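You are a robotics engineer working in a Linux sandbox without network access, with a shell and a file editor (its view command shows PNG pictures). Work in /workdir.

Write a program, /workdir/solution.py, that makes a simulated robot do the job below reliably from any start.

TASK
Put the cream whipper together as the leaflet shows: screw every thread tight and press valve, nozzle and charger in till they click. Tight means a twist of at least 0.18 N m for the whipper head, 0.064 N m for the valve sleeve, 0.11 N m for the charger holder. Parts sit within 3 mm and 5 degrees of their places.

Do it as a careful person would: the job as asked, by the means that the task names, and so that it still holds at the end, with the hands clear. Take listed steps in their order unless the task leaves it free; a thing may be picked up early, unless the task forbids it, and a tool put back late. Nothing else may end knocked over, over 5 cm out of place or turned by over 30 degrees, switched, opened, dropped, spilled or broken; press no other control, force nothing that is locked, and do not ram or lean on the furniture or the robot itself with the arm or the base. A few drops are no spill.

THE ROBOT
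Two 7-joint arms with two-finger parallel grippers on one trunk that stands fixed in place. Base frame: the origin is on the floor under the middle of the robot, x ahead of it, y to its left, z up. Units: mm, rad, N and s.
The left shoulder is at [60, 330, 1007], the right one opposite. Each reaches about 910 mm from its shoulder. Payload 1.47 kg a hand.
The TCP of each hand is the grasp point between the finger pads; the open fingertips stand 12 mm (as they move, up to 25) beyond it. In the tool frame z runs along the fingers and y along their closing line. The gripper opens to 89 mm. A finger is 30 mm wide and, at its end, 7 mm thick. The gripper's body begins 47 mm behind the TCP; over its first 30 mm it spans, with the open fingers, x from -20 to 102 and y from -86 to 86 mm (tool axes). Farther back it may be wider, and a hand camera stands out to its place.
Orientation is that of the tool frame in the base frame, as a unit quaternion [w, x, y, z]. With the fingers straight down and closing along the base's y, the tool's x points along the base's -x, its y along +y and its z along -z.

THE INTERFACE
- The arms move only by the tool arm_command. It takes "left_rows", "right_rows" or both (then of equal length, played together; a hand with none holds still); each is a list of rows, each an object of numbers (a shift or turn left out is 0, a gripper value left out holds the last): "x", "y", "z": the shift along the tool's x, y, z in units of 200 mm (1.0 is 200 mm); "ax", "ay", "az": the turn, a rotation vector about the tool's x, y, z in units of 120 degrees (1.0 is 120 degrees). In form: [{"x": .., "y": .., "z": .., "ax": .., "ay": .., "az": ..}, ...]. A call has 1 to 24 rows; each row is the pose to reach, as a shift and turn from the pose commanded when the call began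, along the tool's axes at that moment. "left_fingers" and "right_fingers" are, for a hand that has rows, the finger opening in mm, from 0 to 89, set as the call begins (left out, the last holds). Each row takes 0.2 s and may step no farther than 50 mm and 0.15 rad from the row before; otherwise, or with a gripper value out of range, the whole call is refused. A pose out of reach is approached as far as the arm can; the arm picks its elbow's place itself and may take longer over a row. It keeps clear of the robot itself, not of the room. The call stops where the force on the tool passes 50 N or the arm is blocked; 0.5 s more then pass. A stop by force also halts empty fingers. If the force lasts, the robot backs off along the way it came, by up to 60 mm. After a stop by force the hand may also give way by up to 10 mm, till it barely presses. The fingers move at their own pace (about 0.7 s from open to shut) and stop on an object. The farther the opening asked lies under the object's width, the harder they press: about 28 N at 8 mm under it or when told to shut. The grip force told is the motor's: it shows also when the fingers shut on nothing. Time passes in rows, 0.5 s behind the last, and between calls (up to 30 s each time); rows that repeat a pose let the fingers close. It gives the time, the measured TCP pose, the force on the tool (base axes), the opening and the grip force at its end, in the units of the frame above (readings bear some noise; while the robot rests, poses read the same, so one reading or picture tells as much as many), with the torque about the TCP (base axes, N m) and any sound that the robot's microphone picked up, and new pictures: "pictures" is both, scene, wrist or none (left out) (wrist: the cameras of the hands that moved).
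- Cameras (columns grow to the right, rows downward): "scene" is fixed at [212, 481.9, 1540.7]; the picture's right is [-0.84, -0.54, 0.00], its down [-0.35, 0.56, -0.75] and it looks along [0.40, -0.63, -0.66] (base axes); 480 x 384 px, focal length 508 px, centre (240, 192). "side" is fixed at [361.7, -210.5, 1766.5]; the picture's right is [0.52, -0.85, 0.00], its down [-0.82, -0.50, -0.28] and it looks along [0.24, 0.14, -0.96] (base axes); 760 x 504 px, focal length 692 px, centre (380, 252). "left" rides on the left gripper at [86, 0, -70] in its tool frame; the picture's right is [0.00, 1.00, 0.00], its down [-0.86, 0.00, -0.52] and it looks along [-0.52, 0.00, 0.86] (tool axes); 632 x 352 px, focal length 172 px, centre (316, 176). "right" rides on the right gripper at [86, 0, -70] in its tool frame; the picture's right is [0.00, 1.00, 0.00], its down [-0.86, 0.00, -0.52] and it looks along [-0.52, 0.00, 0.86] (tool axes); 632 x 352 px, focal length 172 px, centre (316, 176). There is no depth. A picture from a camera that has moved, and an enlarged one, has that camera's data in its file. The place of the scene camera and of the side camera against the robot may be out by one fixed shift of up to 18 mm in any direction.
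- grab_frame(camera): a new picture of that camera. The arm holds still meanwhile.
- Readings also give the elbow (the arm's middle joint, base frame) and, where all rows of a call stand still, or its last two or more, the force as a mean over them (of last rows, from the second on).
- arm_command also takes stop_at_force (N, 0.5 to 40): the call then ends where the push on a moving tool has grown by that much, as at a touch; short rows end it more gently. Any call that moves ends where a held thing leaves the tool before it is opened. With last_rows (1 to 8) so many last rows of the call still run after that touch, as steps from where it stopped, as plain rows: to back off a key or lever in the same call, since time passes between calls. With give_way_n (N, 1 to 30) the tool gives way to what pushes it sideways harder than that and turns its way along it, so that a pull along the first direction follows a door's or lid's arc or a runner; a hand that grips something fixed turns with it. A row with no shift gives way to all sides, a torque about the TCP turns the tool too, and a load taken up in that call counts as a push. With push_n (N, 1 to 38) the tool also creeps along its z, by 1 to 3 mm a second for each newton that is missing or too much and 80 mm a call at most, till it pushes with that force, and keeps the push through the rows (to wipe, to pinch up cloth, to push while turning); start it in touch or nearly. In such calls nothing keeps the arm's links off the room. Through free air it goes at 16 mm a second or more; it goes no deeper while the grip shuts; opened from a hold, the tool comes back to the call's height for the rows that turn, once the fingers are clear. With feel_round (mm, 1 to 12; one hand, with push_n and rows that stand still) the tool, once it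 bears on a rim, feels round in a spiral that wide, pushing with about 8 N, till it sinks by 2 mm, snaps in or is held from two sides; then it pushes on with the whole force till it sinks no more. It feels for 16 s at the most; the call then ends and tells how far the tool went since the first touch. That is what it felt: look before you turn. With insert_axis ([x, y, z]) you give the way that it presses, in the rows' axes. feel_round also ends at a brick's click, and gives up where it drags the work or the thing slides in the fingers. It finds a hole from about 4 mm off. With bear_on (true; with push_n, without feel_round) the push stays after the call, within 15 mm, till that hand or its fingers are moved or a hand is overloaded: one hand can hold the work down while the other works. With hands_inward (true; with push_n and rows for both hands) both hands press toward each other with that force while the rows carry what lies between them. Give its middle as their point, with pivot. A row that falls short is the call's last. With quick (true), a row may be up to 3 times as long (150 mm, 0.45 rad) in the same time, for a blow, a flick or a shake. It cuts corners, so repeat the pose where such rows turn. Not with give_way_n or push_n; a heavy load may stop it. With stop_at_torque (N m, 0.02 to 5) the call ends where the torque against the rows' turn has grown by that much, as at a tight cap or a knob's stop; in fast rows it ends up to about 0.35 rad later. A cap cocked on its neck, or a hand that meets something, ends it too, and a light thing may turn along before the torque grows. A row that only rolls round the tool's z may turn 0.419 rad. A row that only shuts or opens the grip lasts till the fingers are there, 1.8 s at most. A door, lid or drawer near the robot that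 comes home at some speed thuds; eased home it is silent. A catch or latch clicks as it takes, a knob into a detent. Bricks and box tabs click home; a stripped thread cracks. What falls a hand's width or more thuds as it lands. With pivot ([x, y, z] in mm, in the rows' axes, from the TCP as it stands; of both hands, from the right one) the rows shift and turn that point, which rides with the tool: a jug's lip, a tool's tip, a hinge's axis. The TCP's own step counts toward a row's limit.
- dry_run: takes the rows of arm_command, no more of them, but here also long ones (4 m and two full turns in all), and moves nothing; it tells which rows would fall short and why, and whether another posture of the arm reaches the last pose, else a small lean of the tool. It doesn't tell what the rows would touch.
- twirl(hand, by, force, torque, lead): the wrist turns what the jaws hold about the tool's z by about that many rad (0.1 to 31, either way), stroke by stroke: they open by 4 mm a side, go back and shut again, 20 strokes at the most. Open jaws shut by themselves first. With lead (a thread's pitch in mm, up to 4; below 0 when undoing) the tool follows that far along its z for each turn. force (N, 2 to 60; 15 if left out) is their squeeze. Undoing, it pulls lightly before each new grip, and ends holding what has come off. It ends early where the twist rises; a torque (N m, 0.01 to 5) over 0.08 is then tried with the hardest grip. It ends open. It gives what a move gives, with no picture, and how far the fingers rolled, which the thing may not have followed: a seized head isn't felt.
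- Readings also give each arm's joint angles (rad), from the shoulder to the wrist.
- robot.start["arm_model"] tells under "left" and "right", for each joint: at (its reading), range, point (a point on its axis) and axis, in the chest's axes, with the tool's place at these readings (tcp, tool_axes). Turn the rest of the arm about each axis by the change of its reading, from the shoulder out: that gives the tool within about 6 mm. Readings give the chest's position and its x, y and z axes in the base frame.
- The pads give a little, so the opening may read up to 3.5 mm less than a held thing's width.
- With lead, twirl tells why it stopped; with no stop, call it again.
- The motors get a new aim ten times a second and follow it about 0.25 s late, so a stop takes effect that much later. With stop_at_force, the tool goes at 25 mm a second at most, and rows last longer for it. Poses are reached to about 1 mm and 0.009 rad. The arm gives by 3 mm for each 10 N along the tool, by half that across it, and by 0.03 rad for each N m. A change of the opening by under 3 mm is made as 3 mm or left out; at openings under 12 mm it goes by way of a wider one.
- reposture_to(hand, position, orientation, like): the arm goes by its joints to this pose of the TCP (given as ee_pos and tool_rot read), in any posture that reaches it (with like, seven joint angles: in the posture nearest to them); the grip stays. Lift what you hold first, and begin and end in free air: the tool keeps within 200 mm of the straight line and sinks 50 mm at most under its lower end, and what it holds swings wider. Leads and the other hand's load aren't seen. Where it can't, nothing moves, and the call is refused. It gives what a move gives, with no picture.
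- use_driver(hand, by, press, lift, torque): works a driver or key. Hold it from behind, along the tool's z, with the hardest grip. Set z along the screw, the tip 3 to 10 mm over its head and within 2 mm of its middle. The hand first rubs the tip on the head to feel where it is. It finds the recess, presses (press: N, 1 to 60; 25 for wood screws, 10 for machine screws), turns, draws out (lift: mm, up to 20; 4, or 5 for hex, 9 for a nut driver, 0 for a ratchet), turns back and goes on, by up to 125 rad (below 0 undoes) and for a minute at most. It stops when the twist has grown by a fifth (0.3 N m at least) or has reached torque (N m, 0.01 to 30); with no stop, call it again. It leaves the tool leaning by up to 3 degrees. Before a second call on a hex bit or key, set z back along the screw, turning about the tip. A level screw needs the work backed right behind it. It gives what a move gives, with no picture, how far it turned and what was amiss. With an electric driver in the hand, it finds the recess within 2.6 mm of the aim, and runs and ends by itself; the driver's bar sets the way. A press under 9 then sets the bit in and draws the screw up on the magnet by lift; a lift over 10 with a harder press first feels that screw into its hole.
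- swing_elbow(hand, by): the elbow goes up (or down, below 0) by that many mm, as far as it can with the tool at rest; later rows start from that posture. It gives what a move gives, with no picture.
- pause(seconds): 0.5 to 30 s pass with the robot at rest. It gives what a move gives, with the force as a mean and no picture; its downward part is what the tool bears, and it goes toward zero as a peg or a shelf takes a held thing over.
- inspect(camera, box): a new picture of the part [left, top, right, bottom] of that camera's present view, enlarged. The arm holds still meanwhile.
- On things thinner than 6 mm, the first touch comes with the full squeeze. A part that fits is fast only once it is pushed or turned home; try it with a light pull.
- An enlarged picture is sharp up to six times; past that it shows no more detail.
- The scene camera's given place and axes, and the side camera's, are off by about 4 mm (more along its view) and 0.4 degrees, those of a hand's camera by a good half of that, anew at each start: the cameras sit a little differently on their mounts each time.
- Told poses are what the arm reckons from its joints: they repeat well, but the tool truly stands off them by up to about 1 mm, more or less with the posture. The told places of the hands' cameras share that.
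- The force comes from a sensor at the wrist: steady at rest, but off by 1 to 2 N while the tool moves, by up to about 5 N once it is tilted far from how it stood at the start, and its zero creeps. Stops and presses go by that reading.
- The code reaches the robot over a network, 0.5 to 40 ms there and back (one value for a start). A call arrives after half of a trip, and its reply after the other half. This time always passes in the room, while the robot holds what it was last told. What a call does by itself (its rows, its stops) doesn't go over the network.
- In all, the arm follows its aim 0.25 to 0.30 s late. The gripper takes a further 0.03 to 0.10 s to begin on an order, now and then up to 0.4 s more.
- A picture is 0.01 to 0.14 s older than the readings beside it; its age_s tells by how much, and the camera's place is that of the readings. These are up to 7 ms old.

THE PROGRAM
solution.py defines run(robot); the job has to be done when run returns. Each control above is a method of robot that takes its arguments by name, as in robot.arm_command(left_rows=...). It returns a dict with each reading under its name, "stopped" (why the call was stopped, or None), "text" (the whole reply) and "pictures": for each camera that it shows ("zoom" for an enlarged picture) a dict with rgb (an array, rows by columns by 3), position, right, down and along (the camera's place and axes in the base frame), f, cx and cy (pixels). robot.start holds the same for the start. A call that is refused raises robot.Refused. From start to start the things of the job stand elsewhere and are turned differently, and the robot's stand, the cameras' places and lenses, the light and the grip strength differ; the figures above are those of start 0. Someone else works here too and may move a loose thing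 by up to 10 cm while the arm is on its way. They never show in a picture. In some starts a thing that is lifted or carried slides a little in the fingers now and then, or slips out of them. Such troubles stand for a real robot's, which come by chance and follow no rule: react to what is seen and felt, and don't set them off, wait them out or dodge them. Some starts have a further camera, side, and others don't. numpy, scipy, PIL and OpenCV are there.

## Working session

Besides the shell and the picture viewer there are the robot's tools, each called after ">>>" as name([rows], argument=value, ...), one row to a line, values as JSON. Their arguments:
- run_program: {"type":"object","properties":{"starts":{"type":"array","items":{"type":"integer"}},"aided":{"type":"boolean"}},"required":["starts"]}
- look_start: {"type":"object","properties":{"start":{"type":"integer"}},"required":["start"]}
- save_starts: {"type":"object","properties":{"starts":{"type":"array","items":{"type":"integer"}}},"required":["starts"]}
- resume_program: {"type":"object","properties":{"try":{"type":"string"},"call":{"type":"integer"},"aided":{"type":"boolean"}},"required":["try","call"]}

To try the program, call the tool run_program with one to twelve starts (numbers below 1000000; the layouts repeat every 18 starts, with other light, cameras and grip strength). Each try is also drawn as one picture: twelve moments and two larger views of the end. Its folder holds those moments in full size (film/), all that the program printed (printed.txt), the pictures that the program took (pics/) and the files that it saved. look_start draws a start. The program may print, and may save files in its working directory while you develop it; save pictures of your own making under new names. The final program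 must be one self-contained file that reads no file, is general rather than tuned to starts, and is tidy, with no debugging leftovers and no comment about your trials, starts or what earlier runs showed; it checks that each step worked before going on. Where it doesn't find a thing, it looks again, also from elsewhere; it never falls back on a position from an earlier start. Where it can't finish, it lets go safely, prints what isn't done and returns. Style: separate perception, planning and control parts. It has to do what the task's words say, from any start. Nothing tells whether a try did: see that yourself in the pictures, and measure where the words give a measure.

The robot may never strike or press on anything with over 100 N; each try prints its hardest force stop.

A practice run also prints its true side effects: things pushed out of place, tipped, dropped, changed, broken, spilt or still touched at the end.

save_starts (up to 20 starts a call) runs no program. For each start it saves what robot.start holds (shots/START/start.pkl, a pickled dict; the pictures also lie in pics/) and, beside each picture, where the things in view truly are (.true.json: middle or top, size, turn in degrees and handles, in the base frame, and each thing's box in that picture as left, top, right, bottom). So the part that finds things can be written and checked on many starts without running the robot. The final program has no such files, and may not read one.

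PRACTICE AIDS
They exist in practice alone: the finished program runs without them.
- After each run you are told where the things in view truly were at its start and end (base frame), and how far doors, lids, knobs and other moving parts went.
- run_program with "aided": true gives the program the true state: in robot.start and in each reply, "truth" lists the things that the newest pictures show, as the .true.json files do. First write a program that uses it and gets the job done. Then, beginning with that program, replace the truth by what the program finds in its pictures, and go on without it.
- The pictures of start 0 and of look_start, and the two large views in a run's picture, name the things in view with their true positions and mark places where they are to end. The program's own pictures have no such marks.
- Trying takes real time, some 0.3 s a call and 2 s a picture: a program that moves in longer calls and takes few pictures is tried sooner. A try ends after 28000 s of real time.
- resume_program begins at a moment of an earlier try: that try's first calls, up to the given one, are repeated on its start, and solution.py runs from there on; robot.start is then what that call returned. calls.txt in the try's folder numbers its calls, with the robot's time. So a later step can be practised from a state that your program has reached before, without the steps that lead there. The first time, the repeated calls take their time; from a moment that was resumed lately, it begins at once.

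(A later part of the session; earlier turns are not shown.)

```bash
cd /workdir; cat src/g_arm.py src/h_cell.py
```

```text
from f_plan import *
# ---8<---
# ============================================================================ control: one arm

class Setback(Exception):
    """A step went wrong in a way that a fresh look and another try may mend."""


class Arm:
    """Moves one arm to absolute poses and takes pictures with its hand camera."""

    def __init__(self, robot, side, readings):
        self.robot, self.side, self.readings = robot, side, readings
        chest = Pose(readings['chest position'], np.array(readings['chest axes']).T)
        self.kinematics = Kinematics(readings['arm_model'][side], chest)
        self.mount, self.wood = CAMERA_MOUNT, None
        self.aim, self.load, self.sounds = self.pose, None, []

    def reading(self, name):
        return np.array(self.readings[f'{self.side}_{name}'], float)

    @property
    def pose(self):
        return Pose(self.reading('ee_pos'), Rotation.from_quat(np.roll(self.reading('tool_rot'), -1)).as_matrix())

    @property
    def opening(self):
        return float(self.reading('grip_width'))

    @property
    def joints(self):
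        return self.reading('joint angles')

    def body(self):
        return arm_body(self.kinematics, self.joints, self.pose, self.opening)

    def call(self, name, **arguments):
        try:
            reply = getattr(self.robot, name)(**arguments)
        except self.robot.Refused as reason:
            raise Setback(f'{name} was refused: {reason}') from None
        self.readings.update(reply)
        self.sounds += re.findall('[a-z]+', str(reply.get('heard') or ''))
        return reply

    # ------------------------------------------------------------------------ moving

    def follow(self, poses, fingers=None, **options):
        """Play poses as the rows of one call."""
        start, rows = self.aim, []
        for pose in poses:
            step = start.inverse() * pose
            values = np.r_[step.p / 200.0, turn_vector(step.R) / np.radians(120.0)]
            rows.append(dict(zip(('x', 'y', 'z', 'ax', 'ay', 'az'), values.tolist())))
        options[f'{self.side}_rows'] = rows
        if fingers is not None:
            options[f'{self.side}_fingers'] = float(np.clip(fingers, 0.0, 89.0))
        reply = self.call('arm_command', **options)
        self.aim = poses[-1]
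        strayed = np.linalg.norm(self.aim.p - self.pose.p) > 1.8 + 0.4 * np.linalg.norm(self.reading('force'))
        if "on the row's line" in str(reply['stopped']):
            way = unit(self.aim.p - start.p)
            self.aim = Pose(start.p + (self.pose.p - start.p) @ way * way, self.aim.R)
        elif reply['stopped'] or 'push_n' in options or strayed:
            self.aim = self.pose
        return reply

    def play(self, poses, fingers=None, **options):
        """Play any number of poses, until a stop."""
        for first in range(0, len(poses), 24):
            reply = self.follow(poses[first:first + 24], fingers, **options)
            if reply['stopped']:
                break
        return reply

    def move(self, goal, step=25.0, fingers=None, **options):
        """Go straight to a pose."""
        start, twist = self.aim, turn_vector(goal.R @ self.aim.R.T)
        count = int(np.ceil(max(np.linalg.norm(goal.p - start.p) / step, np.linalg.norm(twist) / 0.14, 1.0)))
        shares = np.arange(1, count + 1) / count
        return self.play([Pose(start.p + k * (goal.p - start.p), turn(k * twist) @ start.R) for k in shares],
                         fingers, **options)

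    def go(self, goal, step=25.0, fingers=None):
        """Go straight to a pose through free air."""
        self.expect_free(self.move(goal, step, fingers))

    def expect_free(self, reply):
        if reply['stopped']:
            raise Setback(reply['stopped'].split(';')[0])

    def go_exactly(self, goal, step=25.0):
        """Go straight to a pose through free air, and take out what the reading still lacks."""
        self.go(goal, step)
        for _ in range(2):
            if np.linalg.norm(goal.p - self.pose.p) > 0.45 or np.linalg.norm(turn_vector(goal.R @ self.pose.R.T)) > 0.012:
                self.aim = self.pose
                self.go(goal)

    def touch(self, goal, force=4.0, step=2.0):
        """Creep toward a pose until something is felt; gives the distance that is left."""
        reply = self.move(goal, step, stop_at_force=force)
        if reply['stopped'] and 'as much as was asked' not in reply['stopped']:
            self.expect_free(reply)
        return float(np.linalg.norm(goal.p - self.aim.p))

    def reposture(self, goal):
        """Go to a pose by the joints, ending with the elbow up."""
        joints = self.kinematics.inverse(goal)
        if joints is None:
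            raise Setback('a pose is out of reach')
        reply = self.call('reposture_to', hand=self.side, position=goal.p.tolist(), like=joints.tolist(),
                          orientation=np.roll(Rotation.from_matrix(goal.R).as_quat(), 1).tolist())
        self.aim = self.pose if reply['stopped'] else goal
        self.expect_free(reply)

    def grip(self, opening):
        return self.follow([self.aim], opening)

    def spread(self, opening):
        """Set the empty fingers; small changes go by way of a wider opening."""
        if 0.6 < abs(self.opening - opening) < 3.5:
            self.grip(opening + 7.0 if opening < 80.0 else opening - 7.0)
        if abs(self.opening - opening) > 0.6:
            self.grip(opening)

    def twist(self):
        """The torque that resists a clockwise turn about the vertical, as a mean of several readings."""
        return float(np.mean([self.call('pause', seconds=0.5)[f'{self.side}_ft_torque'][2] for _ in range(3)]))

    # ------------------------------------------------------------------------ looking

    def picture(self, box):
        return self.call('inspect', camera=self.side, box=[float(edge) for edge in box])['pictures']['zoom']

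    def view(self, picture):
        return View(picture, self.pose.p, self.opening, self.mount, self.wood)

    def look(self, point, field=260.0):
        """An enlarged picture centred on a point, about field mm wide there."""
        q = (self.pose * self.mount).local(point)
        half = FRAME_SIZE / np.clip(FRAME_SIZE[0] * np.linalg.norm(q) / (FOCAL_LENGTH * field), 1.0, 6.0) / 2
        centre = np.clip(FRAME_SIZE / 2 + FOCAL_LENGTH * q[:2] / max(q[2], 1.0), half, FRAME_SIZE - half)
        return self.view(self.picture(np.r_[centre - half, centre + half]))

    def panorama(self):
        """The upper middle of the camera's view, joined from nine enlarged pictures."""
        size = FRAME_SIZE / 4.4
        corners = [np.array([FRAME_SIZE[0] / 2 + (i - 1.5) * size[0], j * size[1]]) for j in range(3) for i in range(3)]
        whole = self.picture(np.r_[0, 0, FRAME_SIZE])
        return self.view(stitch(whole, [self.picture(np.r_[corner, corner + size]) for corner in corners]))

    def calibrate(self):
        """Learn the camera's colour cast from the table ahead and its place from the open fingers."""
        self.spread(89.0)
        self.mount, self.wood = CAMERA_MOUNT, None
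        self.wood = self.view(self.picture(np.r_[0, 0, FRAME_SIZE])).wood
        views = [self.look(self.pose([0.0, side * 44.5, 5.0]), 112.0) for side in (1, -1)]
        self.mount, share = calibrate_mount(views)
        return share > 0.6
from g_arm import *
# ---8<---
# ============================================================================ control: the two arms and what they know

PARKS = {'left': Pose([330.0, 330.0, 1120.0], tool_axes(0.0, 0.2)),
         'right': Pose([330.0, -400.0, 1120.0], tool_axes(0.0, 0.2))}
LOOKOUTS = {'left': [Pose([440.0, 130.0, 1155.0], tool_axes(0.0, 0.45)), Pose([480.0, 30.0, 1130.0], tool_axes(0.0, 0.7))],
            'right': [Pose([x, y, 1155.0], tool_axes(bearing, lean)) for x, y, bearing, lean in
                      ((455, -180, 0.0, 0.55), (455, 120, 0.0, 0.55), (580, -400, 0.6, 0.4), (620, -30, 0.0, 0.15))]}


class Cell:
    """The two arms and what is known of the table before them."""

    def __init__(self, robot):
        readings = dict(robot.start)
        self.left, self.right = Arm(robot, 'left', readings), Arm(robot, 'right', readings)
        self.room = self.board = self.site = None
        self.poses = {}
        self.fitted = [BOTTLE]
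        self.steadying = False
        self.calibrated, self.examined, self.fast = set(), set(), set()
        self.failed_grasps = {part: [] for part in PARTS}

    def other(self, arm):
        return self.left if arm is self.right else self.right

    def note(self, part, pose):
        """Record where a part is; what is fitted to the bottle goes with it."""
        self.poses[part] = pose
        if part is BOTTLE:
            self.poses.update({member: pose * SEATS[member].place for member in self.fitted})

    def seat(self, part):
        return self.poses[BOTTLE] * SEATS[part].place

    def loose(self):
        return [part for part in PARTS if part not in self.fitted]

    def things(self, *without):
        return [(part, pose) for part, pose in self.poses.items() if part not in without]

    def obstacles(self, *without):
        return [(BOARD, self.board)] + self.things(*without)

    def planner(self, arm, *without):
        """A planner among the known things and the other arm, which is taken as parked unless it steadies the bottle."""
        other = self.other(arm)
        park = PARKS[other.side]
        body = other.body() if self.steadying else arm_body(other.kinematics, other.kinematics.inverse(park), park, 89.0)
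        return Planner(arm.kinematics, self.room, self.obstacles(*without) + body)

    def travel(self, arm, goal):
        """Take a hand to a pose by a free way, with the other arm out of it."""
        if not self.steadying and goal is not PARKS[arm.side]:
            self.park(self.other(arm))
        legs = self.planner(arm).route(arm.aim, arm.joints, goal, arm.opening, arm.load)
        if legs is None:
            raise Setback('there is no free way for the hand')
        poses = []
        for leg in legs:
            poses += Planner.leg(*leg, 25.0 if arm.load else 45.0)
            poses.append(poses[-1])
        arm.expect_free(arm.play(poses[:-1]))
        if np.linalg.norm(arm.pose.p - goal.p) > 6.0 or np.linalg.norm(turn_vector(arm.pose.R.T @ goal.R)) > 0.08:
            raise Setback('the hand fell short of its goal')

    def park(self, arm):
        park = PARKS[arm.side]
        if np.linalg.norm(arm.aim.p - park.p) > 10.0:
            if self.room:
                self.travel(arm, park)
            arm.reposture(park)

    def unsteady(self):
        """Take the left hand off the bottle and park it."""
        if self.steadying:
            self.left.grip(85.0)
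            for pose in hold_path(self.site.hold)[-2::-1]:
                if pose.p[2] > self.left.aim.p[2]:
                    self.left.go(pose)
            self.left.reposture(PARKS['left'])
            self.steadying = False


# ============================================================================ control: looking

SURE, PLAUSIBLE = 0.55, 0.33


def calibrate(cell, arm):
    for pose in LOOKOUTS[arm.side]:
        if arm not in cell.calibrated:
            look_out(cell, arm, pose)
            if arm.calibrate():
                cell.calibrated.add(arm)
    if arm not in cell.calibrated:
        raise Setback(f'the {arm.side} camera does not show its fingers')


def look_out(cell, arm, pose):
    if cell.room:
        cell.travel(arm, pose)
    else:
        cell.park(cell.other(arm))
    arm.reposture(pose)


def survey(cell):
    """Look over the whole table, from more and more sides, until every part is found."""
    cell.unsteady()
    calibrate(cell, cell.right)
    views, missing = [], [part for part in (BOTTLE, HEAD, SEAL, HOLDER, CHARGER, SLEEVE, NOZZLE, VALVE) if part not in cell.poses]
    for pose in LOOKOUTS['right']:
        look_out(cell, cell.right, pose)
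        views.append(cell.right.panorama())
        if len(views) < 2:
            continue
        if cell.room is None:
            cell.room, cell.board = find_room(views)
        centre = np.array([cell.room.front + 150.0, cell.room.left - 400.0])
        for part in missing:
            if part not in cell.poses:
                found = locate(part, views, centre, np.array([190.0, 450.0]), cell.room.may_hold, cell.things())
                if found and found[0].support > (PLAUSIBLE if pose is not LOOKOUTS['right'][-1] else 0.2):
                    cell.note(part, found[0].pose)
        if len(cell.poses) == len(PARTS):
            return
    raise Setback('not found: ' + ', '.join(part.name for part in PARTS if part not in cell.poses))


def find_room(views):
    front, left = find_table(views)
    scale, leaflet = find_back_row(views, front, left)
    board = find_board(views, np.array([front + 140.0, left - 330.0]), np.array([80.0, 260.0]))
    return Room(front, left, scale.pose, leaflet.pose), board.pose


def viewpoints(cell, arm, part, distances):
    """Poses that show a part from two sides, the nearer one first."""
    planner, target = cell.planner(arm), cell.poses[part](part.middle)
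    poses = [planner.viewpoint(target, part.span, sideways, distances) for sideways in (-0.6, 0.6)]
    return sorted((pose for pose in poses if pose), key=lambda pose: np.linalg.norm(pose.p - arm.aim.p))


def best_eye(cell, part):
    """The arm whose camera gets the better view of a part."""
    for distances in ((200.0, 245.0, 300.0), (370.0, 450.0)):
        for arm in [cell.right] if cell.steadying else [cell.right, cell.left]:
            if len(viewpoints(cell, arm, part, distances)) == 2:
                return arm
    return cell.right


def blockers_of(cell, part):
    """The things that may hide a part."""
    middle = cell.poses[part](part.middle)
    near = [(other, pose) for other, pose in cell.things(part)
            if np.linalg.norm(pose(other.middle) - middle) < other.span + part.span + 0.6 * other.length]
    return near + (cell.left.body()[:1] if cell.steadying else [])


def examine(cell, part, arm=None):
    """Look at a part closely from two sides, and farther afield if it isn't there; gives the close views."""
    arm = arm or best_eye(cell, part)
    calibrate(cell, arm)
    wide = False
    for _ in range(4):
        before, views = cell.poses[part](part.middle), []
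        for pose in viewpoints(cell, arm, part, (300.0, 370.0, 450.0) if wide else (200.0, 245.0, 300.0, 370.0, 450.0)):
            cell.travel(arm, pose)
            views.append(arm.look(before, 560.0 if wide else max(250.0, 3.2 * part.length)))
        sighting = recognise(cell, part, views, 140.0 if wide else 60.0) if views else None
        if sighting:
            cell.note(part, sighting.pose)
            if not wide and np.linalg.norm(sighting.pose(part.middle) - before) < 35.0:
                refit_surroundings(cell, part, views)
                cell.examined.add(part)
                return views
        elif wide:
            break
        wide = sighting is None
    del cell.poses[part]
    cell.examined.discard(part)
    raise Setback(f'the {part.name} is not where it was')


def recognise(cell, part, views, reach):
    """The best sighting of a part near where it was, or None."""
    pose, blockers = cell.poses[part], blockers_of(cell, part)
    found = refine(part, variants(part, pose), views, blockers)
    if found[0].support < SURE or on_end(part, found[0].pose):
        found += locate(part, views, pose(part.middle), np.array([reach, reach]), cell.room.may_hold, cell.things(part))
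    best = max(found, key=lambda sighting: sighting.support)
    return Sighting(seated(cell, part, best.pose, views, blockers), best.support) if best.support > PLAUSIBLE else None


def seated(cell, part, pose, views, blockers):
    """A sighted pose, corrected by the knowledge that the part rests on the table or the board."""
    ground = [(cell.room.table, Pose([0, 0, 0])), (BOARD, cell.board)]
    for _ in range(2):
        gap = float(clearance(pose(part.skin), 0.0, ground))
        if abs(gap) > 3.0:
            break
        pose = fit(part, pose.shifted(-gap * UP), views, (2.0, 1.5), spread((3.0, 3.0, 0.01), (1e-3, 1e-3, 0.1)), blockers)
    return pose


def confirm(cell, arm, part, views):
    """A last look at a part from where the hand is, which adds to earlier views unless the part has moved."""
    pose, blockers = cell.poses[part], blockers_of(cell, part)
    view = arm.look(pose(part.middle), max(160.0, 2.8 * part.length))
    pose = fit(part, pose, views + [view], (3.0, 2.0, 1.0), spread(3.0, 1e-4 if part is BOTTLE else 0.1), blockers)
    if support(part, pose, [view], blockers) < 0.22:
        raise Setback(f'the {part.name} has moved')
    cell.note(part, seated(cell, part, pose, views + [view], blockers))


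def refit_surroundings(cell, part, views):
    """Bring the board and a part's neighbours up to date from close views of it."""
    middle = cell.poses[part](part.middle)
    if BOARD.distance(cell.board.local(middle)) < 60.0:
        cell.board = fit(BOARD, cell.board, views, (4.0, 2.0, 1.5), spread((2.0, 2.0, 0.05), (1e-4, 1e-4, 0.02)),
                         cell.things(), 3.0)
    for other, pose in cell.things(part, *cell.fitted):
        if other.distance(pose.local(middle)) < part.span + 25.0:
            blockers = blockers_of(cell, other)
            sighting = refine(other, [pose], views, blockers)[0]
            if sighting.support > SURE:
                cell.note(other, seated(cell, other, sighting.pose, views, blockers))


def sight_whipper(cell, views, blockers=(), yaw_slack=0.15):
    """Bring the whipper's place and turn up to date; gives how well the views bear it out."""
    members = [(part, SEATS[part].place) for part in cell.fitted]
    body, blockers = Assembly(members), list(blockers) + (cell.left.body()[:1] if cell.steadying else [])
    slack = spread((4.0, 4.0, 0.05), (1e-3, 1e-3, yaw_slack if HEAD in cell.fitted else 1e-4))
    pose = fit(body, cell.poses[BOTTLE], views, (5.0, 3.0, 1.5), slack, blockers)
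    quality = support(body, pose, views, blockers)
    if quality > 0.2:
        cell.note(BOTTLE, pose)
    return quality


def sight_load(arm):
    """See how the load sits in the fingers now."""
    part, held = arm.load.part, arm.load.held
    view = arm.look(arm.pose(held(part.middle)), max(110.0, 2.6 * part.length))
    sighting = find_in_hand(part, held, view)
    if sighting.support < 0.2:
        raise Setback(f'the {part.name} does not show in the hand')
    arm.load = arm.load._replace(held=sighting.pose)
```

```bash
cd /workdir; cat src/i_handle.py src/j_job.py
```

```text
from h_cell import *
# ---8<---
# ============================================================================ planning: laying the parts out

Relay = namedtuple('Relay', 'part arm grasp rest')
FAIR_COST = 1.8


def is_on_whipper(cell, part):
    """Whether a part stands on its seat, fast or not."""
    held = cell.seat(part).inverse() * cell.poses[part]
    ready = PARTS.index(part) == len(cell.fitted)
    return ready and np.hypot(*held.p[:2]) < 4.5 and -4.0 < held.p[2] < SEATS[part].entry - 2.0 and held.z[2] > 0.94


def crowds_site(cell, part):
    return clearance(cell.poses[part](part.skin), 0.0, crowding(cell.site)) < 8.0


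def fitting_planner(cell, part, *without):
    """The right arm's planner, and the whipper's pose, for the time when a part's turn has come."""
    whipper = cell.poses[BOTTLE] if cell.steadying or HEAD in cell.fitted else Pose(cell.site.place, rot_z(WHIPPER_YAW))
    if HEAD not in cell.fitted:
        whipper = Pose(whipper.p, rot_z(WHIPPER_YAW))
    built = [(earlier, whipper * SEATS[earlier].place) for earlier in PARTS[:PARTS.index(part)]]
    left = cell.left.body() if cell.steadying else cell.site.body
    obstacles = cell.obstacles(part, *cell.fitted, *without) + built + left
    return Planner(cell.right.kinematics, cell.room, obstacles), whipper


def fitting_grasp(cell, part):
    """The best grasp by which the right hand can take a part and fit it when its turn has come, or None."""
    planner, whipper = fitting_planner(cell, part, *PARTS[:PARTS.index(part)])
    pose = cell.poses[part]
    grasps = itertools.islice(planner.grasps(part, pose, True, cell.failed_grasps[part]), 8)
    return next((grasp for grasp in grasps if planner.fitting_pose(load_of(part, pose, grasp), whipper)), None)


def staging_place(cell, arm, load, near):
    """Where an arm can lay its load for the right hand to take; failing that, where the right hand can fetch it."""
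    part, planner = load.part, cell.planner(arm, load.part)
    obstacles = cell.obstacles(part) + crowding(cell.site)
    for taker in (fitting_planner(cell, part)[0], cell.planner(cell.right, part)):
        for rest in resting_places(part, near, cell.room, cell.board, obstacles):
            if planner.release(load, rest) and taker.takes_easily(part, rest):
                return rest
    return None


def plan_relay(cell, part, arms):
    """The best way to lay a part somewhere handier, or None."""
    pose, plans = cell.poses[part], []
    for arm in arms:
        grasps = cell.planner(arm, part).grasps(part, pose, False, cell.failed_grasps[part])
        for grasp in itertools.islice(grasps, 3):
            rest = staging_place(cell, arm, load_of(part, pose, grasp), pose(part.middle))
            if rest:
                plans.append(Relay(part, arm, grasp, rest))
                break
        if plans and plans[0].grasp.cost < 1.0:
            break
    return min(plans, key=lambda plan: plan.grasp.cost, default=None)


def next_relay(cell, parts, arms):
    """The relay that is due so that the parts can be fitted, if any, and the parts that can't be got at."""
    stuck = []
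    for part in parts:
        grasp = None if crowds_site(cell, part) and not cell.steadying else fitting_grasp(cell, part)
        if grasp is None or grasp.cost > FAIR_COST:
            plan = plan_relay(cell, part, arms)
            if plan and (grasp is None or plan.grasp.cost + 1.0 < grasp.cost):
                return plan, []
            stuck += [part] if grasp is None else []
    for part in stuck:
        gaps = {other: clearance(cell.poses[part](part.skin), 30.0, [(other, cell.poses[other])])
                for other in cell.loose() if other is not part and not is_on_whipper(cell, other)}
        for other in sorted(gaps, key=gaps.get):
            plan = plan_relay(cell, other, arms) if gaps[other] < 10.0 else None
            if plan:
                return plan, stuck
    return None, stuck


# ============================================================================ control: picking and placing

def squeeze(part, width):
    """The opening to ask for to hold a part: the soft seal has to be squashed."""
    return 26.0 if part is SEAL else max(width - 10.0, 0.0)


def has_hold(arm):
    return arm.reading('grip_force') > 1.0 and arm.opening > 5.0


def pick(cell, arm, part, grasp, views):
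    """Take a part, after a last look from just before it, and lift it a little."""
    arm.spread(grasp.opening)
    cell.travel(arm, grasp.tool * Pose([0, 0, -APPROACH]))
    before = cell.poses[part]
    confirm(cell, arm, part, views)
    pose, anchor = cell.poses[part], GRIP_ZONES[part].height * UP
    swing = rot_z(turn_vector(pose.R @ before.R.T)[2])
    tool = grasp.tool.turned(swing, before(anchor)).shifted((pose(anchor) - before(anchor)) * [1, 1, 0])
    cell.failed_grasps[part].append(tool)
    arm.go_exactly(tool * Pose([0, 0, 8.0 - APPROACH]))
    if arm.touch(tool, 5.0, 3.0) > 2.0:
        raise Setback(f'the fingers met something on their way to the {part.name}')
    arm.grip(squeeze(part, grasp.width))
    if not has_hold(arm) or arm.opening > grasp.width + 3.5:
        arm.grip(grasp.opening)
        raise Setback(f'the fingers did not close on the {part.name}')
    cell.failed_grasps[part].pop()
    arm.load = load_of(part, cell.poses.pop(part), grasp._replace(tool=arm.pose, width=arm.opening))
    arm.go(arm.aim.shifted(lift_of(part) * UP), 8.0)


def let_go(cell, arm, opening):
    """Open the fingers and draw the hand back."""
    part, pose = arm.load.part, arm.pose * arm.load.held
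    arm.load = None
    cell.note(part, pose)
    arm.grip(opening)
    arm.go(arm.aim * Pose([0, 0, -APPROACH]), 12.0)


def put_down(cell, arm, rest):
    part = arm.load.part
    release = cell.planner(arm).release(arm.load, rest)
    if release is None:
        raise Setback(f'the {part.name} cannot be laid down there')
    cell.travel(arm, release.tool.shifted(lift_of(part) * UP))
    arm.touch(release.tool, 3.0, 2.0)
    let_go(cell, arm, release.opening)
    cell.note(part, rest)


def relay(cell, plan):
    part, arm = plan.part, plan.arm
    views = examine(cell, part, arm)
    plan = plan_relay(cell, part, [arm])
    if plan:
        pick(cell, arm, part, plan.grasp, views)
        put_down(cell, arm, plan.rest)
        cell.examined.discard(part)


def move_bottle(cell):
    arm, views = cell.right, examine(cell, BOTTLE, cell.right)
    grasp = next(cell.planner(arm, BOTTLE).grasps(BOTTLE, cell.poses[BOTTLE], False, cell.failed_grasps[BOTTLE]), None)
    if grasp is None:
        raise Setback('the bottle cannot be grasped')
    pick(cell, arm, BOTTLE, grasp, views)
    put_down(cell, arm, Pose(cell.site.place, (arm.pose * arm.load.held).R))


def steady_bottle(cell):
    """Close the left hand round the bottle, while the right hand's camera watches that it stays where it is."""
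    left, right = cell.left, cell.right
    sight_whipper(cell, examine(cell, BOTTLE, right))
    place = cell.poses[BOTTLE].p
    site = site_at(place, Planner(left.kinematics, cell.room, cell.obstacles(*cell.fitted)))
    watch = site and Planner(right.kinematics, cell.room, cell.obstacles() + site.body).viewpoint(
        place + 90.0 * UP, 70.0, -1.0, (260.0, 320.0, 400.0))
    if not watch:
        cell.site = None
        raise Setback('the left hand cannot get at the bottle')
    cell.travel(right, watch)
    left.spread(85.0)
    path = hold_path(site.hold)
    left.reposture(path[0])
    cell.site, cell.steadying = site, True
    try:
        left.go(path[1])
        left.go(path[2])
        view = right.look(place + 70.0 * UP, 400.0)
        if sight_whipper(cell, [view]) < 0.2 or np.linalg.norm(cell.poses[BOTTLE].p - place) > 3.0:
            raise Setback('the bottle has moved')
        if left.touch(site.hold, 3.0, 4.0) > 4.0:
            raise Setback('the left hand met something on its way to the bottle')
        left.grip(45.0)
        if abs(left.opening - 2 * BOTTLE.radius) > 4.0:
            raise Setback('the left hand did not close on the bottle')
    except Setback:
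        cell.unsteady()
        raise


def lay_out(cell):
    """One step toward having the bottle at its site in the left hand, and every part where the right hand gets it."""
    unseen = [part for part in cell.loose() if part not in cell.examined]
    if unseen:
        examine(cell, min(unseen, key=lambda part: cell.poses[part].p[1]))
        return
    lying = [part for part in cell.loose() if not is_on_whipper(cell, part)]
    if cell.site is None:
        left = Planner(cell.left.kinematics, cell.room, [(BOARD, cell.board)])
        cell.site = choose_site(left, [(part, cell.poses[part]) for part in lying])
    placed = len(cell.fitted) > 1 or np.linalg.norm(cell.poses[BOTTLE].p - cell.site.place) < 12.0
    plan, stuck = next_relay(cell, [part for part in lying if placed or crowds_site(cell, part)], [cell.right, cell.left])
    if plan:
        relay(cell, plan)
    elif not placed:
        move_bottle(cell)
    elif lying and lying[0] in stuck:
        cell.examined.discard(lying[0])
        raise Setback(f'the {lying[0].name} cannot be grasped')
    else:
        steady_bottle(cell)
from i_handle import *
# ---8<---
# ============================================================================ control: fitting

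# tight is the twist asked for; tips is the fingertips' height on the part; opening and lift free them between strokes.
Thread = namedtuple('Thread', 'pitch tight tips opening lift')
THREADS = {HEAD: Thread(3.0, 0.18, 8.0, 89.0, 12.0), SLEEVE: Thread(1.5, 0.064, 16.0, 34.0, 0.0),
           HOLDER: Thread(2.0, 0.11, 66.5, 38.0, 0.0)}
THREAD_TURNS = 3.0
CLICKING = (VALVE, NOZZLE, CHARGER)


def put_on(cell):
    """Set the right hand's load on its seat, and press it in if it is one that clicks."""
    arm, part = cell.right, cell.right.load.part
    for _ in range(3):
        cell.travel(arm, lookout(part, plan_fitting(cell)))
        view = arm.look(cell.seat(part).p, 200.0)
        sight_whipper(cell, [view], [(part, arm.pose * arm.load.held)])
        sight_load(arm)
        tool = plan_fitting(cell)
        above = tool.shifted((SEATS[part].entry + 7.0) * UP)
        arm.go(above.shifted(9.0 * UP), 15.0)
        arm.go_exactly(above)
        if lower(cell, tool):
            let_go(cell, arm, 2 * GRIP_ZONES[part].radius + 12.0)
            cell.note(part, Pose(cell.seat(part).p + slack_of(part) * UP, cell.poses[part].R))
            return
        arm.go(Pose(np.r_[arm.aim.p[:2], above.p[2] + 9.0], arm.aim.R), 5.0)
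    raise Setback(f'the {part.name} did not go onto its seat')


def plan_fitting(cell):
    tool = cell.planner(cell.right).fitting_pose(cell.right.load, cell.poses[BOTTLE])
    if tool is None:
        raise Setback(f'the {cell.right.load.part.name} cannot be fitted as it is held')
    return tool


def slack_of(part):
    """How far above its seat a part rests before it is screwed down."""
    return THREAD_TURNS * THREADS[part].pitch if part in THREADS else 0.0


def lower(cell, tool):
    """Bring the load down by feel, toward the tool's pose for its seat; tells whether it went in."""
    arm, part = cell.right, cell.right.load.part
    entry, heard = SEATS[part].entry, len(arm.sounds)

    def height():
        return arm.pose.p[2] - tool.p[2]

    def push(force, **options):
        arm.follow([arm.aim], push_n=force, insert_axis=(-UP @ arm.aim.R).tolist(), **options)

    arm.touch(tool.shifted((slack_of(part) - 2.0) * UP), 3.0, 1.5)
    if part is SEAL:
        return height() < entry - 1.0
    if part in THREADS:
        if height() > slack_of(part) + 2.5:
            push(6.0, feel_round=3.0)
            arm.touch(Pose(np.r_[arm.aim.p[:2], tool.p[2] + slack_of(part) - 2.0], arm.aim.R), 3.0, 1.5)
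        return height() < slack_of(part) + 3.0
    if 'snap' not in arm.sounds[heard:]:
        push(13.0, feel_round=3.0)
    if 'snap' in arm.sounds[heard:]:
        cell.fast.add(part)
    return part in cell.fast or height() < entry - 4.0


def press(cell, part):
    """Push a part that stands on its seat home from above, with the fingertips."""
    arm, opening = cell.right, 30.0 if part is SEAL else 0.0
    top = Pose(cell.seat(part).p + (part.length + finger_tip(opening)) * UP, tool_axes(0.0))
    arm.spread(opening)
    cell.travel(arm, top.shifted(30.0 * UP))
    arm.go_exactly(top.shifted(15.0 * UP))
    arm.touch(top.shifted(-2.0 * UP), 3.0, 1.5)
    arm.follow([arm.aim] * 8, push_n=6.0 if part is SEAL else 25.0)
    arm.go(top.shifted(30.0 * UP), 10.0)
    cell.fast.add(part)


def rolled(tool, angle, pitch=0.0):
    return tool * Pose([0, 0, pitch * angle / (2 * np.pi)], rot_z(angle))


def screw(cell, part):
    """Turn a part down its thread from above, stroke by stroke, until it is tight."""
    arm, thread, width = cell.right, THREADS[part], 2 * GRIP_ZONES[part].radius
    seat, pose = cell.seat(part), cell.poses[part]
    radial, lever = azimuth(seat.p - arm.kinematics.shoulder), azimuth(pose.R[:, 1])
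    slack, turned = np.clip(pose.p[2] - seat.p[2], 0.0, slack_of(part)), 0.0
    arm.spread(thread.opening)
    while turned < 2 * np.pi * (THREAD_TURNS + 1.5):
        bearing = next(bearing for bearing in radial + np.arange(2.6, -1.0, -0.05)
                       if part is not HEAD or abs(np.sin(lever - turned - bearing)) < 0.5)
        height = max(slack - thread.pitch * turned / (2 * np.pi), 0.75 * thread.pitch)
        tool = Pose(seat.p + (height + thread.tips + finger_tip(width)) * UP, tool_axes(bearing))
        if turned:
            back = (bearing - azimuth(arm.aim.R[:, 0])) % (2 * np.pi)
            arm.expect_free(arm.play([rolled(arm.aim, -angle) for angle in np.linspace(0, back, int(back / 0.4) + 2)[1:]]))
        else:
            cell.travel(arm, tool.shifted(45.0 * UP))
            zero = arm.twist()
        arm.go_exactly(tool.shifted((thread.lift if turned else 30.0) * UP))
        if (thread.lift or not turned) and arm.touch(tool, 5.0, 4.0) > 2.0:
            raise Setback(f'the fingers met something on their way round the {part.name}')
        try:
            angle, tight = stroke(arm, part, zero)
        finally:
            arm.grip(thread.opening)
        turned += max(angle, 0.3)
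        arm.go(arm.aim.shifted((45.0 if tight else thread.lift) * UP))
        cell.note(part, Pose(pose.p - min(slack, thread.pitch * turned / (2 * np.pi)) * UP, rot_z(-turned) @ pose.R))
        if tight:
            cell.fast.add(part)
            return
    raise Setback(f'the {part.name} did not come tight')


def stroke(arm, part, zero):
    """Grip and turn as far as the wrist goes; gives the angle turned and whether the part is tight."""
    thread, width = THREADS[part], 2 * GRIP_ZONES[part].radius
    arm.grip(width - 10.0)
    if abs(arm.opening - width) > 3.5:
        raise Setback(f'the fingers did not close on the {part.name}')
    start, twists = arm.joints[6], []
    angles = np.arange(0.2, min(2.1 - start, 4.85), 0.2)
    reply = arm.follow([rolled(arm.aim, angle, thread.pitch) for angle in angles],
                       stop_at_torque=float(np.clip(0.8 * thread.tight, 0.08, 0.12)))
    if reply['stopped'] and 'torque' not in reply['stopped']:
        arm.expect_free(reply)
    while reply['stopped'] and len(twists) < 11 and max(twists, default=0.0) < 1.4 * thread.tight + 0.04:
        arm.follow([rolled(arm.aim, 0.06)])
        twists.append(arm.twist() - zero)
    return arm.joints[6] - start, max(twists, default=0.0) > 1.15 * thread.tight + 0.02


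# ============================================================================ the job

def is_home(cell, part):
    held = cell.seat(part).inverse() * cell.poses[part]
    return np.hypot(*held.p[:2]) < 2.5 and abs(held.p[2]) < 2.2 and angle_between(held.z, UP) < np.radians(7.0)


def fit_next(cell):
    """One step toward having the leaflet's next part fitted, while the left hand steadies the bottle."""
    part, arm = cell.loose()[0], cell.right
    views = examine(cell, part, arm)
    if np.linalg.norm(cell.poses[part].p - cell.seat(part).p) < 30.0:
        sight_whipper(cell, views, [(part, cell.poses[part])])
    if not is_on_whipper(cell, part):
        cell.fast.discard(part)
        plan, stuck = next_relay(cell, [part], [arm])
        if plan:
            relay(cell, plan)
        elif stuck:
            cell.unsteady()
        else:
            pick(cell, arm, part, fitting_grasp(cell, part), views)
            put_on(cell)
    elif is_home(cell, part) and (part is SEAL or part in cell.fast):
        cell.fitted.append(part)
        yaw = azimuth(cell.poses[part if part is HEAD else BOTTLE].R[:, 0])
        cell.note(BOTTLE, Pose(cell.poses[BOTTLE].p, rot_z(yaw)))
        print(f'The {part.name} is fitted.')
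    elif part in THREADS:
        screw(cell, part)
    else:
        press(cell, part)


def get_clear(cell, arm):
    """Draw a hand away from whatever it is close to."""
    planner = cell.planner(arm)
    if planner.gap([arm.aim], arm.opening, arm.load)[0] < 9.0:
        ways = [[arm.aim.shifted(share * 50.0 * unit(way)) for share in (0.1, 0.3, 0.6, 1.0)]
                for way in (-arm.aim.z, UP, UP - arm.aim.z)]
        arm.go(max(ways, key=lambda way: np.minimum(planner.gap(way, arm.opening, arm.load), 9.0).sum())[-1], 8.0)


def recover(cell):
    """After a setback: end with empty hands in free air, and a guess at where a lost part has gone."""
    for arm in ([cell.right] if cell.steadying else [cell.right, cell.left]) if cell.room else []:
        if arm.load and not has_hold(arm):
            part, pose = arm.load.part, arm.pose * arm.load.held
            arm.load = None
            cell.note(part, pose.shifted((TABLE - pose(part.skin)[:, 2].min()) * UP))
            if part is not BOTTLE and np.linalg.norm((pose.p - cell.seat(part).p)[:2]) < 6.0:
                cell.note(part, Pose(cell.seat(part).p + slack_of(part) * UP, pose.R))
            cell.examined.discard(part)
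        get_clear(cell, arm)
        if arm.load:
            part, pose = arm.load.part, arm.pose * arm.load.held
            rest = Pose(cell.site.place, pose.R) if part is BOTTLE else staging_place(cell, arm, arm.load, pose.p)
            if rest is None:
                raise Setback(f'there is no place to lay the {part.name} down')
            put_down(cell, arm, rest)
            cell.examined.discard(part)


def advance(cell):
    if len(cell.poses) < len(PARTS):
        survey(cell)
    elif cell.steadying:
        fit_next(cell)
    else:
        lay_out(cell)


def finish(cell):
    """Leave the work with the hands empty and clear."""
    for step in (lambda: recover(cell), cell.unsteady, lambda: cell.park(cell.right), lambda: cell.park(cell.left)):
        try:
            step()
        except Setback as reason:
            print(f'While drawing back: {reason}.')


def run(robot):
    cell, setbacks, shaken = Cell(robot), 0, False
    for _ in range(150):
        if not cell.loose() or setbacks > 20:
            break
        try:
            if shaken:
                recover(cell)
            shaken = False
            advance(cell)
        except Setback as reason:
            print(f'Setback: {reason}.')
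            setbacks, shaken = setbacks + 1, True
    finish(cell)
    undone = ', '.join(part.name for part in cell.loose())
    print(f'Not fitted: {undone}.' if undone else 'The whipper is together.')
```

```bash
cd /workdir; cat shim.py; cat dry.py
```

```text
"""Dev wrapper: logs, truth comparison, state saving, resume."""
import sys,time,pickle,os,traceback,copy
sys.path[:0]=['/workdir','/workdir/src']
import j_job as J,h_cell as H,i_handle as I,g_arm as G,d_find as D,f_plan as F
from j_job import *
np.set_printoptions(precision=1,suppress=True,linewidth=200)
NAMES={p.name:p for p in PARTS}
class S: n=0; t=0; T={}; views=[]; cell=None; log=None; trace=None; states={}; fits=[]
def log(*a): print('%5.0f #%d'%(S.t,S.n),*a,file=S.log,flush=True)
def patch(n,f):
    for m in (D,F,G,H,I,J):
        if hasattr(m,n): setattr(m,n,f)
_call=G.Arm.call
def call(a,name,**k):
    who=[]; f=sys._getframe(1)
    while f and len(who)<3:
        if f.f_code.co_name not in('follow','play','move','<listcomp>','call','picture','w','<lambda>'): who.append(f.f_code.co_name)
        f=f.f_back
    try: r=_call(a,name,**k)
    except Setback as e: print('REFUSED',name,e,file=S.trace,flush=True); raise
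    S.n+=1; S.t=r.get('t',S.t)
    for t in r.get('truth') or []: S.T[t['name'].split()[-1]]=dict(t,n=S.n)
    a.readings.pop('truth',None)
    if name!='inspect':
        q=a.kinematics.inverse(a.pose,0.,0.); dq=np.abs(a.joints-q).max() if q is not None else 9
        print('%d %.1f %s %s %s p%s b%.0f l%.0f err%.1f dq%.2f F%s Tz%.3f w%.1f/%.1f %s %s %s'%(S.n,S.t,a.side[0],name[:5],'<'.join(who),a.pose.p,np.degrees(azimuth(a.pose.R[:,1]))+90,np.degrees(angle_between(a.pose.z,-UP)),np.linalg.norm(a.pose.p-a.aim.p),dq,a.reading('force'),a.reading('ft_torque')[2],a.opening,a.reading('grip_force'),(r['stopped'] or '').split('):')[-1].split(';')[0][:60],r.get('heard') or '',[v for k,v in r.items() if 'first touch' in k] or ''),file=S.trace,flush=True)
    if r.get('heard'): log('  heard',r['heard'],'in',who)
    if r.get('stopped') and not any(w in r['stopped'] for w in('as much as was asked','torque grew','it sank')): log('  STOP',r['stopped'].split(';')[0][:110],who)
    return r
G.Arm.call=call
_view=G.Arm.view
def view(a,p):
    v=_view(a,p); v.n=S.n
    S.views.append(dict(n=S.n,side=a.side,tcp=a.pose.p,opening=a.opening,mount=(a.mount.p,a.mount.R),wood=a.wood,truth=dict(S.T),
        meta={k:x for k,x in p.items() if k!='rgb'},rgb=cv2.imencode('.png',p['rgb'])[1] if p['rgb'].shape[1]>700 else None,who=sys._getframe(2).f_code.co_name,
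        poses={k.name:(q.p,q.R) for k,q in S.cell.poses.items()},load=a.load and (a.load.part.name,a.load.held.p,a.load.held.R)))
    return v
G.Arm.view=view
def centre(part,pose): return pose(part.middle+([0,9,6] if part is HEAD else 0))
def err(part,pose):
    t=S.T.get(part.name); c=centre(part,pose); tilt=np.degrees(angle_between(pose.z,UP))
    s='%s at %s tilt%.0f az%.0f'%(part.name,c,tilt,np.degrees(azimuth(pose.z if tilt>45 else pose.R[:,0])))
    if t and S.n-t['n']<25:
        s+=' ERR%s t%s'%(c-t['centre'],t['tilt'])
        if part is HEAD: s+=' dyaw%.0f'%np.degrees(wrap(azimuth(pose.R[:,0])-np.radians(t['yaw'])))
    return s
def wrapf(n,after=None,before=None):
    f=getattr(J,n)
    def w(*a,**k):
        if before: before(*a)
        r=f(*a,**k)
        if after: after(r,*a)
        return r
    patch(n,w)
def rec(r,cell,part,views,reach):
    log('  see',*([err(part,r.pose),'s%.2f'%r.support] if r else [part.name,'NONE']),[v.n for v in views])
    S.fits.append(('see',part.name,[v.n for v in views],r and (r.pose.p,r.pose.R)))
wrapf('recognise',rec)
wrapf('survey',lambda r,c:[log('  survey',err(p,q)) for p,q in c.poses.items()]+[log('  room',c.room.front,c.room.left,c.room.scale.p,c.room.leaflet.p,c.board.p)],lambda c:log('SURVEY'))
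wrapf('confirm',lambda r,c,a,p,v:log('  confirm',err(p,c.poses[p])))
def sw(r,c,*a):
    q=c.poses[BOTTLE]; log('  whipper s%.2f'%r,err(HEAD,c.poses[HEAD]) if HEAD in c.fitted else err(BOTTLE,q))
wrapf('sight_whipper',sw)
def fh(r,part,held,view):
    log('  inhand s%.2f'%r.support,err(part,view.tool*r.pose),'moved',r.pose(part.middle)-held(part.middle),'%.1fdeg'%np.degrees(angle_between(r.pose.z,held.z)),view.n)
wrapf('find_in_hand',fh)
wrapf('pick',lambda r,c,a,p,g,v:log('  holds w%.1f f%.1f'%(a.opening,a.reading('grip_force'))),lambda c,a,p,g,v:log('PICK',a.side,p.name,'cost%.1f open%.0f lean%.0f'%(g.cost,g.opening,np.degrees(angle_between(g.tool.z,-UP)))))
wrapf('put_down',None,lambda c,a,rest:log('PUT',rest(a.load.part.middle)))
wrapf('steady_bottle',lambda r,c:log('  steady w%.1f f%.1f'%(c.left.opening,c.left.reading('grip_force')),c.site.place),lambda c:log('STEADY'))
wrapf('lower',lambda r,c,tool:log('  lower',r,'off',c.right.pose.p-tool.p))
wrapf('press',None,lambda c,p:log('PRESS',p.name)); wrapf('screw',None,lambda c,p:log('SCREW',p.name))
_tw=G.Arm.twist; TW=[]
def tw(a): TW.append(_tw(a)); return TW[-1]
G.Arm.twist=tw
def st(r,a,p,zero):
    if TW[1:] or r[1]: log('  stroke %.2f'%r[0],r[1],' '.join('%.0f'%(1000*(x-zero)) for x in TW[1:]))
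    else: S.turn=getattr(S,'turn',0)+r[0]
    if r[1]: log('  turned %.2f'%((getattr(S,'turn',0)+r[0])/2/np.pi)); S.turn=0; TW.clear()
    del TW[1:]
wrapf('stroke',st)
_route=Planner.route
def route(*a):
    t=time.time(); r=_route(*a); t=time.time()-t
    if r is None or t>4: log('  route',r and len(r),'%.0fs'%t,a[1].p,a[3].p)
    return r
Planner.route=route
P=lambda q:q and (q.p,q.R)
def dump(c):
    arm=lambda a:dict(mount=P(a.mount),wood=a.wood,aim=P(a.aim),cal=a in c.calibrated,load=a.load and(a.load.part.name,P(a.load.held),a.load.width))
    N=lambda x:[p.name for p in x]
    return dict(arms=[arm(c.left),arm(c.right)],room=c.room and (c.room.front,c.room.left,P(c.room.scale),P(c.room.leaflet)),board=P(c.board),site=c.site and (c.site.place,P(c.site.hold)),
      poses={p.name:P(q) for p,q in c.poses.items()},fitted=N(c.fitted),steadying=c.steadying,examined=N(c.examined),fast=N(c.fast),readings={k:v for k,v in c.right.readings.items() if k not in('pictures','text')},T=dict(S.T))
def undump(c,d):
    for a,e in zip((c.left,c.right),d['arms']):
        a.mount,a.wood,a.aim=Pose(*e['mount']),e['wood'],Pose(*e['aim'])
        if e['cal']: c.calibrated.add(a)
        if e['load']: a.load=Load(NAMES[e['load'][0]],Pose(*e['load'][1]),e['load'][2])
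    if d['room']: c.room=Room(d['room'][0],d['room'][1],Pose(*d['room'][2]),Pose(*d['room'][3])); c.board=Pose(*d['board'])
    if d['site']: h=Pose(*d['site'][1]); c.site=Site(d['site'][0],h,arm_body(c.left.kinematics,c.left.kinematics.inverse(h),h,62.))
    c.poses={NAMES[k]:Pose(*q) for k,q in d['poses'].items()}; c.fitted=[NAMES[k] for k in d['fitted']]; c.steadying=d['steadying']
    c.examined={NAMES[k] for k in d['examined']}; c.fast={NAMES[k] for k in d['fast']}
def adv(c): S.states[S.n]=dump(c); log('-')
wrapf('advance',None,adv)
J.print=lambda s:log('>>',s)
def run(robot,resume=None,steps=None):
    S.log,S.trace=open('log.txt','w'),open('trace.txt','w'); C=H.Cell; t0=time.time()
    def mk(robot):
        if resume:
            d=pickle.load(open(f'/workdir/runs/{resume[0]}/dev.pkl','rb'))['states'][resume[1]]
            class R: start=dict(d['readings'],**{k:v for k,v in robot.start.items() if k!='pictures'}); __getattr__=lambda s,k:getattr(robot,k)
            c=C(R()); undump(c,d); S.n=resume[1]
        else: c=C(robot)
        S.cell=c; return c
    J.Cell=mk
    if steps:
        f=J.advance; k=[0]
        def w(c):
            k[0]+=1
            if k[0]>steps: S.states[S.n]=dump(c); log('-'); raise KeyboardInterrupt
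            f(c)
        J.advance=w
    try: J.run(robot)
    except KeyboardInterrupt: pass
    except Exception: log('CRASH',traceback.format_exc()); print(traceback.format_exc()[-600:])
    log('END real %.0fs cpu %.0fs'%(time.time()-t0,time.process_time()))
    pickle.dump(dict(states=S.states,views=S.views,fits=S.fits),open('dev.pkl','wb'))
"""Kinematic dry run of the job logic with true poses (no physics, no pictures)."""
import sys,time
from dev import *
import j_job as J, h_cell as H, i_handle as I, g_arm as G
from j_job import *
S=load(0)
def scene(s):
    sc=pk(f'view/scene{s}.pkl'); T=data(s)['truth']; P={}
    for p in PARTS:
        q=Pose(*sc['poses'][p.name]); t=T[p.name]; tilt=np.radians(t['tilt'])
        d=heading(azimuth(q.z)); R=align(q.z,UP*np.cos(tilt)+d*np.sin(tilt))@q.R
        if p is HEAD: R=align(UP,R[:,2])@rot_z(np.radians(t['yaw']))
        c=np.array(t['centre'],float); m=p.middle+([0,9,6] if p is HEAD else 0); q=Pose(c-R@m,R)
        if t['tilt'] in(0,90):
            low=q(p.skin)[:,2].min(); q=q.shifted(UP*((780 if low<785 else 790)-low))
        P[p]=q
    f,l=sc['front'],sc['left']; b=T['board']
    return Room(f,l,Pose([f+288,l-105,780]),Pose([f+(310 if s not in(1,6,7,13,16) else 296),l-440,780])),Pose(np.r_[b['centre'][:2],780],rot_z(np.radians(b['yaw']+90))),P
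class Robot:
    class Refused(Exception): pass
    start=S
def setpose(a,p,q=None):
    a.aim=p; a.readings[a.side+'_ee_pos']=p.p; a.readings[a.side+'_tool_rot']=np.roll(Rotation.from_matrix(p.R).as_quat(),1)
    q=a.kinematics.inverse(p,0.,0.)
    if q is None: print('   NO IK',p.p)
    else: a.readings[a.side+'_joint angles']=q
ROWS=[0]
def follow(a,poses,fingers=None,**o):
    setpose(a,poses[-1]); ROWS[0]+=len(poses)+2.5
    if fingers is not None: a.readings[a.side+'_grip_width']=fingers; a.readings[a.side+'_grip_force']=0
    return dict(stopped=None)
def grip(a,w):
    sq=w<a.opening-9 and sys._getframe(1).f_code.co_name in('pick','steady_bottle')
    a.readings[a.side+'_grip_width']=(w+10 if w!=26 and w!=45 else 27 if w==26 else 62) if sq else w; a.readings[a.side+'_grip_force']=20*sq
G.Arm.follow=follow; G.Arm.reposture=setpose; G.Arm.grip=grip; G.Arm.look=lambda *a:None; G.Arm.calibrate=lambda a:True
def patch(n,f):
    for m in (H,I,J):
        if hasattr(m,n): setattr(m,n,f)
patch('recognise',lambda cell,part,views,reach:Sighting(cell.poses[part],1.)); patch('refit_surroundings',lambda *a:None); patch('confirm',lambda *a:None)
patch('sight_whipper',lambda *a:1.); patch('sight_load',lambda a:None)
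def lower(cell,tool): setpose(cell.right,tool); cell.fast.add(cell.right.load.part); return True
def screw(cell,part): cell.note(part,Pose(cell.seat(part).p,rot_z(-0.15)@cell.poses[part].R)); cell.fast.add(part)
patch('lower',lower); patch('screw',screw)
LOG=[]
_pick=I.pick
def pick(cell,arm,part,g,v): LOG.append('%s%s%s%.1f'%(part.name[:3],'' if sys._getframe(1).f_code.co_name=='fit_next' else '>','L' if arm is cell.left else '',g.cost)); _pick(cell,arm,part,g,v)
pick.__code__=pick.__code__.replace(co_name='pick'); patch('pick',pick)
_route=Planner.route; RT=[]
def route(*a):
    t=time.time(); r=_route(*a); RT.append(time.time()-t)
    if r is None or RT[-1]>3: LOG.append('[route %s %.0fs %s->%s %s]'%(r and len(r),RT[-1],a[1].p.round(),a[3].p.round(),a[5] and a[5].part.name))
    return r
Planner.route=route
J.print=lambda s:None if 'fitted.' in s and 'Not' not in s or 'together' in s else LOG.append('<'+s+'>')
def go(s,sc=None):
    room,board,P=sc or scene(s); C=H.Cell
    def mk(robot):
        c=C(robot); c.room,c.board,c.poses=room,board,dict(P); setpose(c.left,PARKS['left']); setpose(c.right,LOOKOUTS['right'][1]); go.cell=c; return c
    J.Cell=mk; LOG.clear(); RT.clear(); ROWS[0]=0; t=time.time(); J.run(Robot())
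    out=[k for i,k in enumerate(LOG) if k not in LOG[max(0,i-4):i]]
    print(s,' '.join(out)[:900],'| %.0fs route %.0fs sim %.0fs'%(time.time()-t,sum(RT),ROWS[0]*.2),flush=True)
if __name__=='__main__':
    for s in map(int,sys.argv[1:]): go(s)
```

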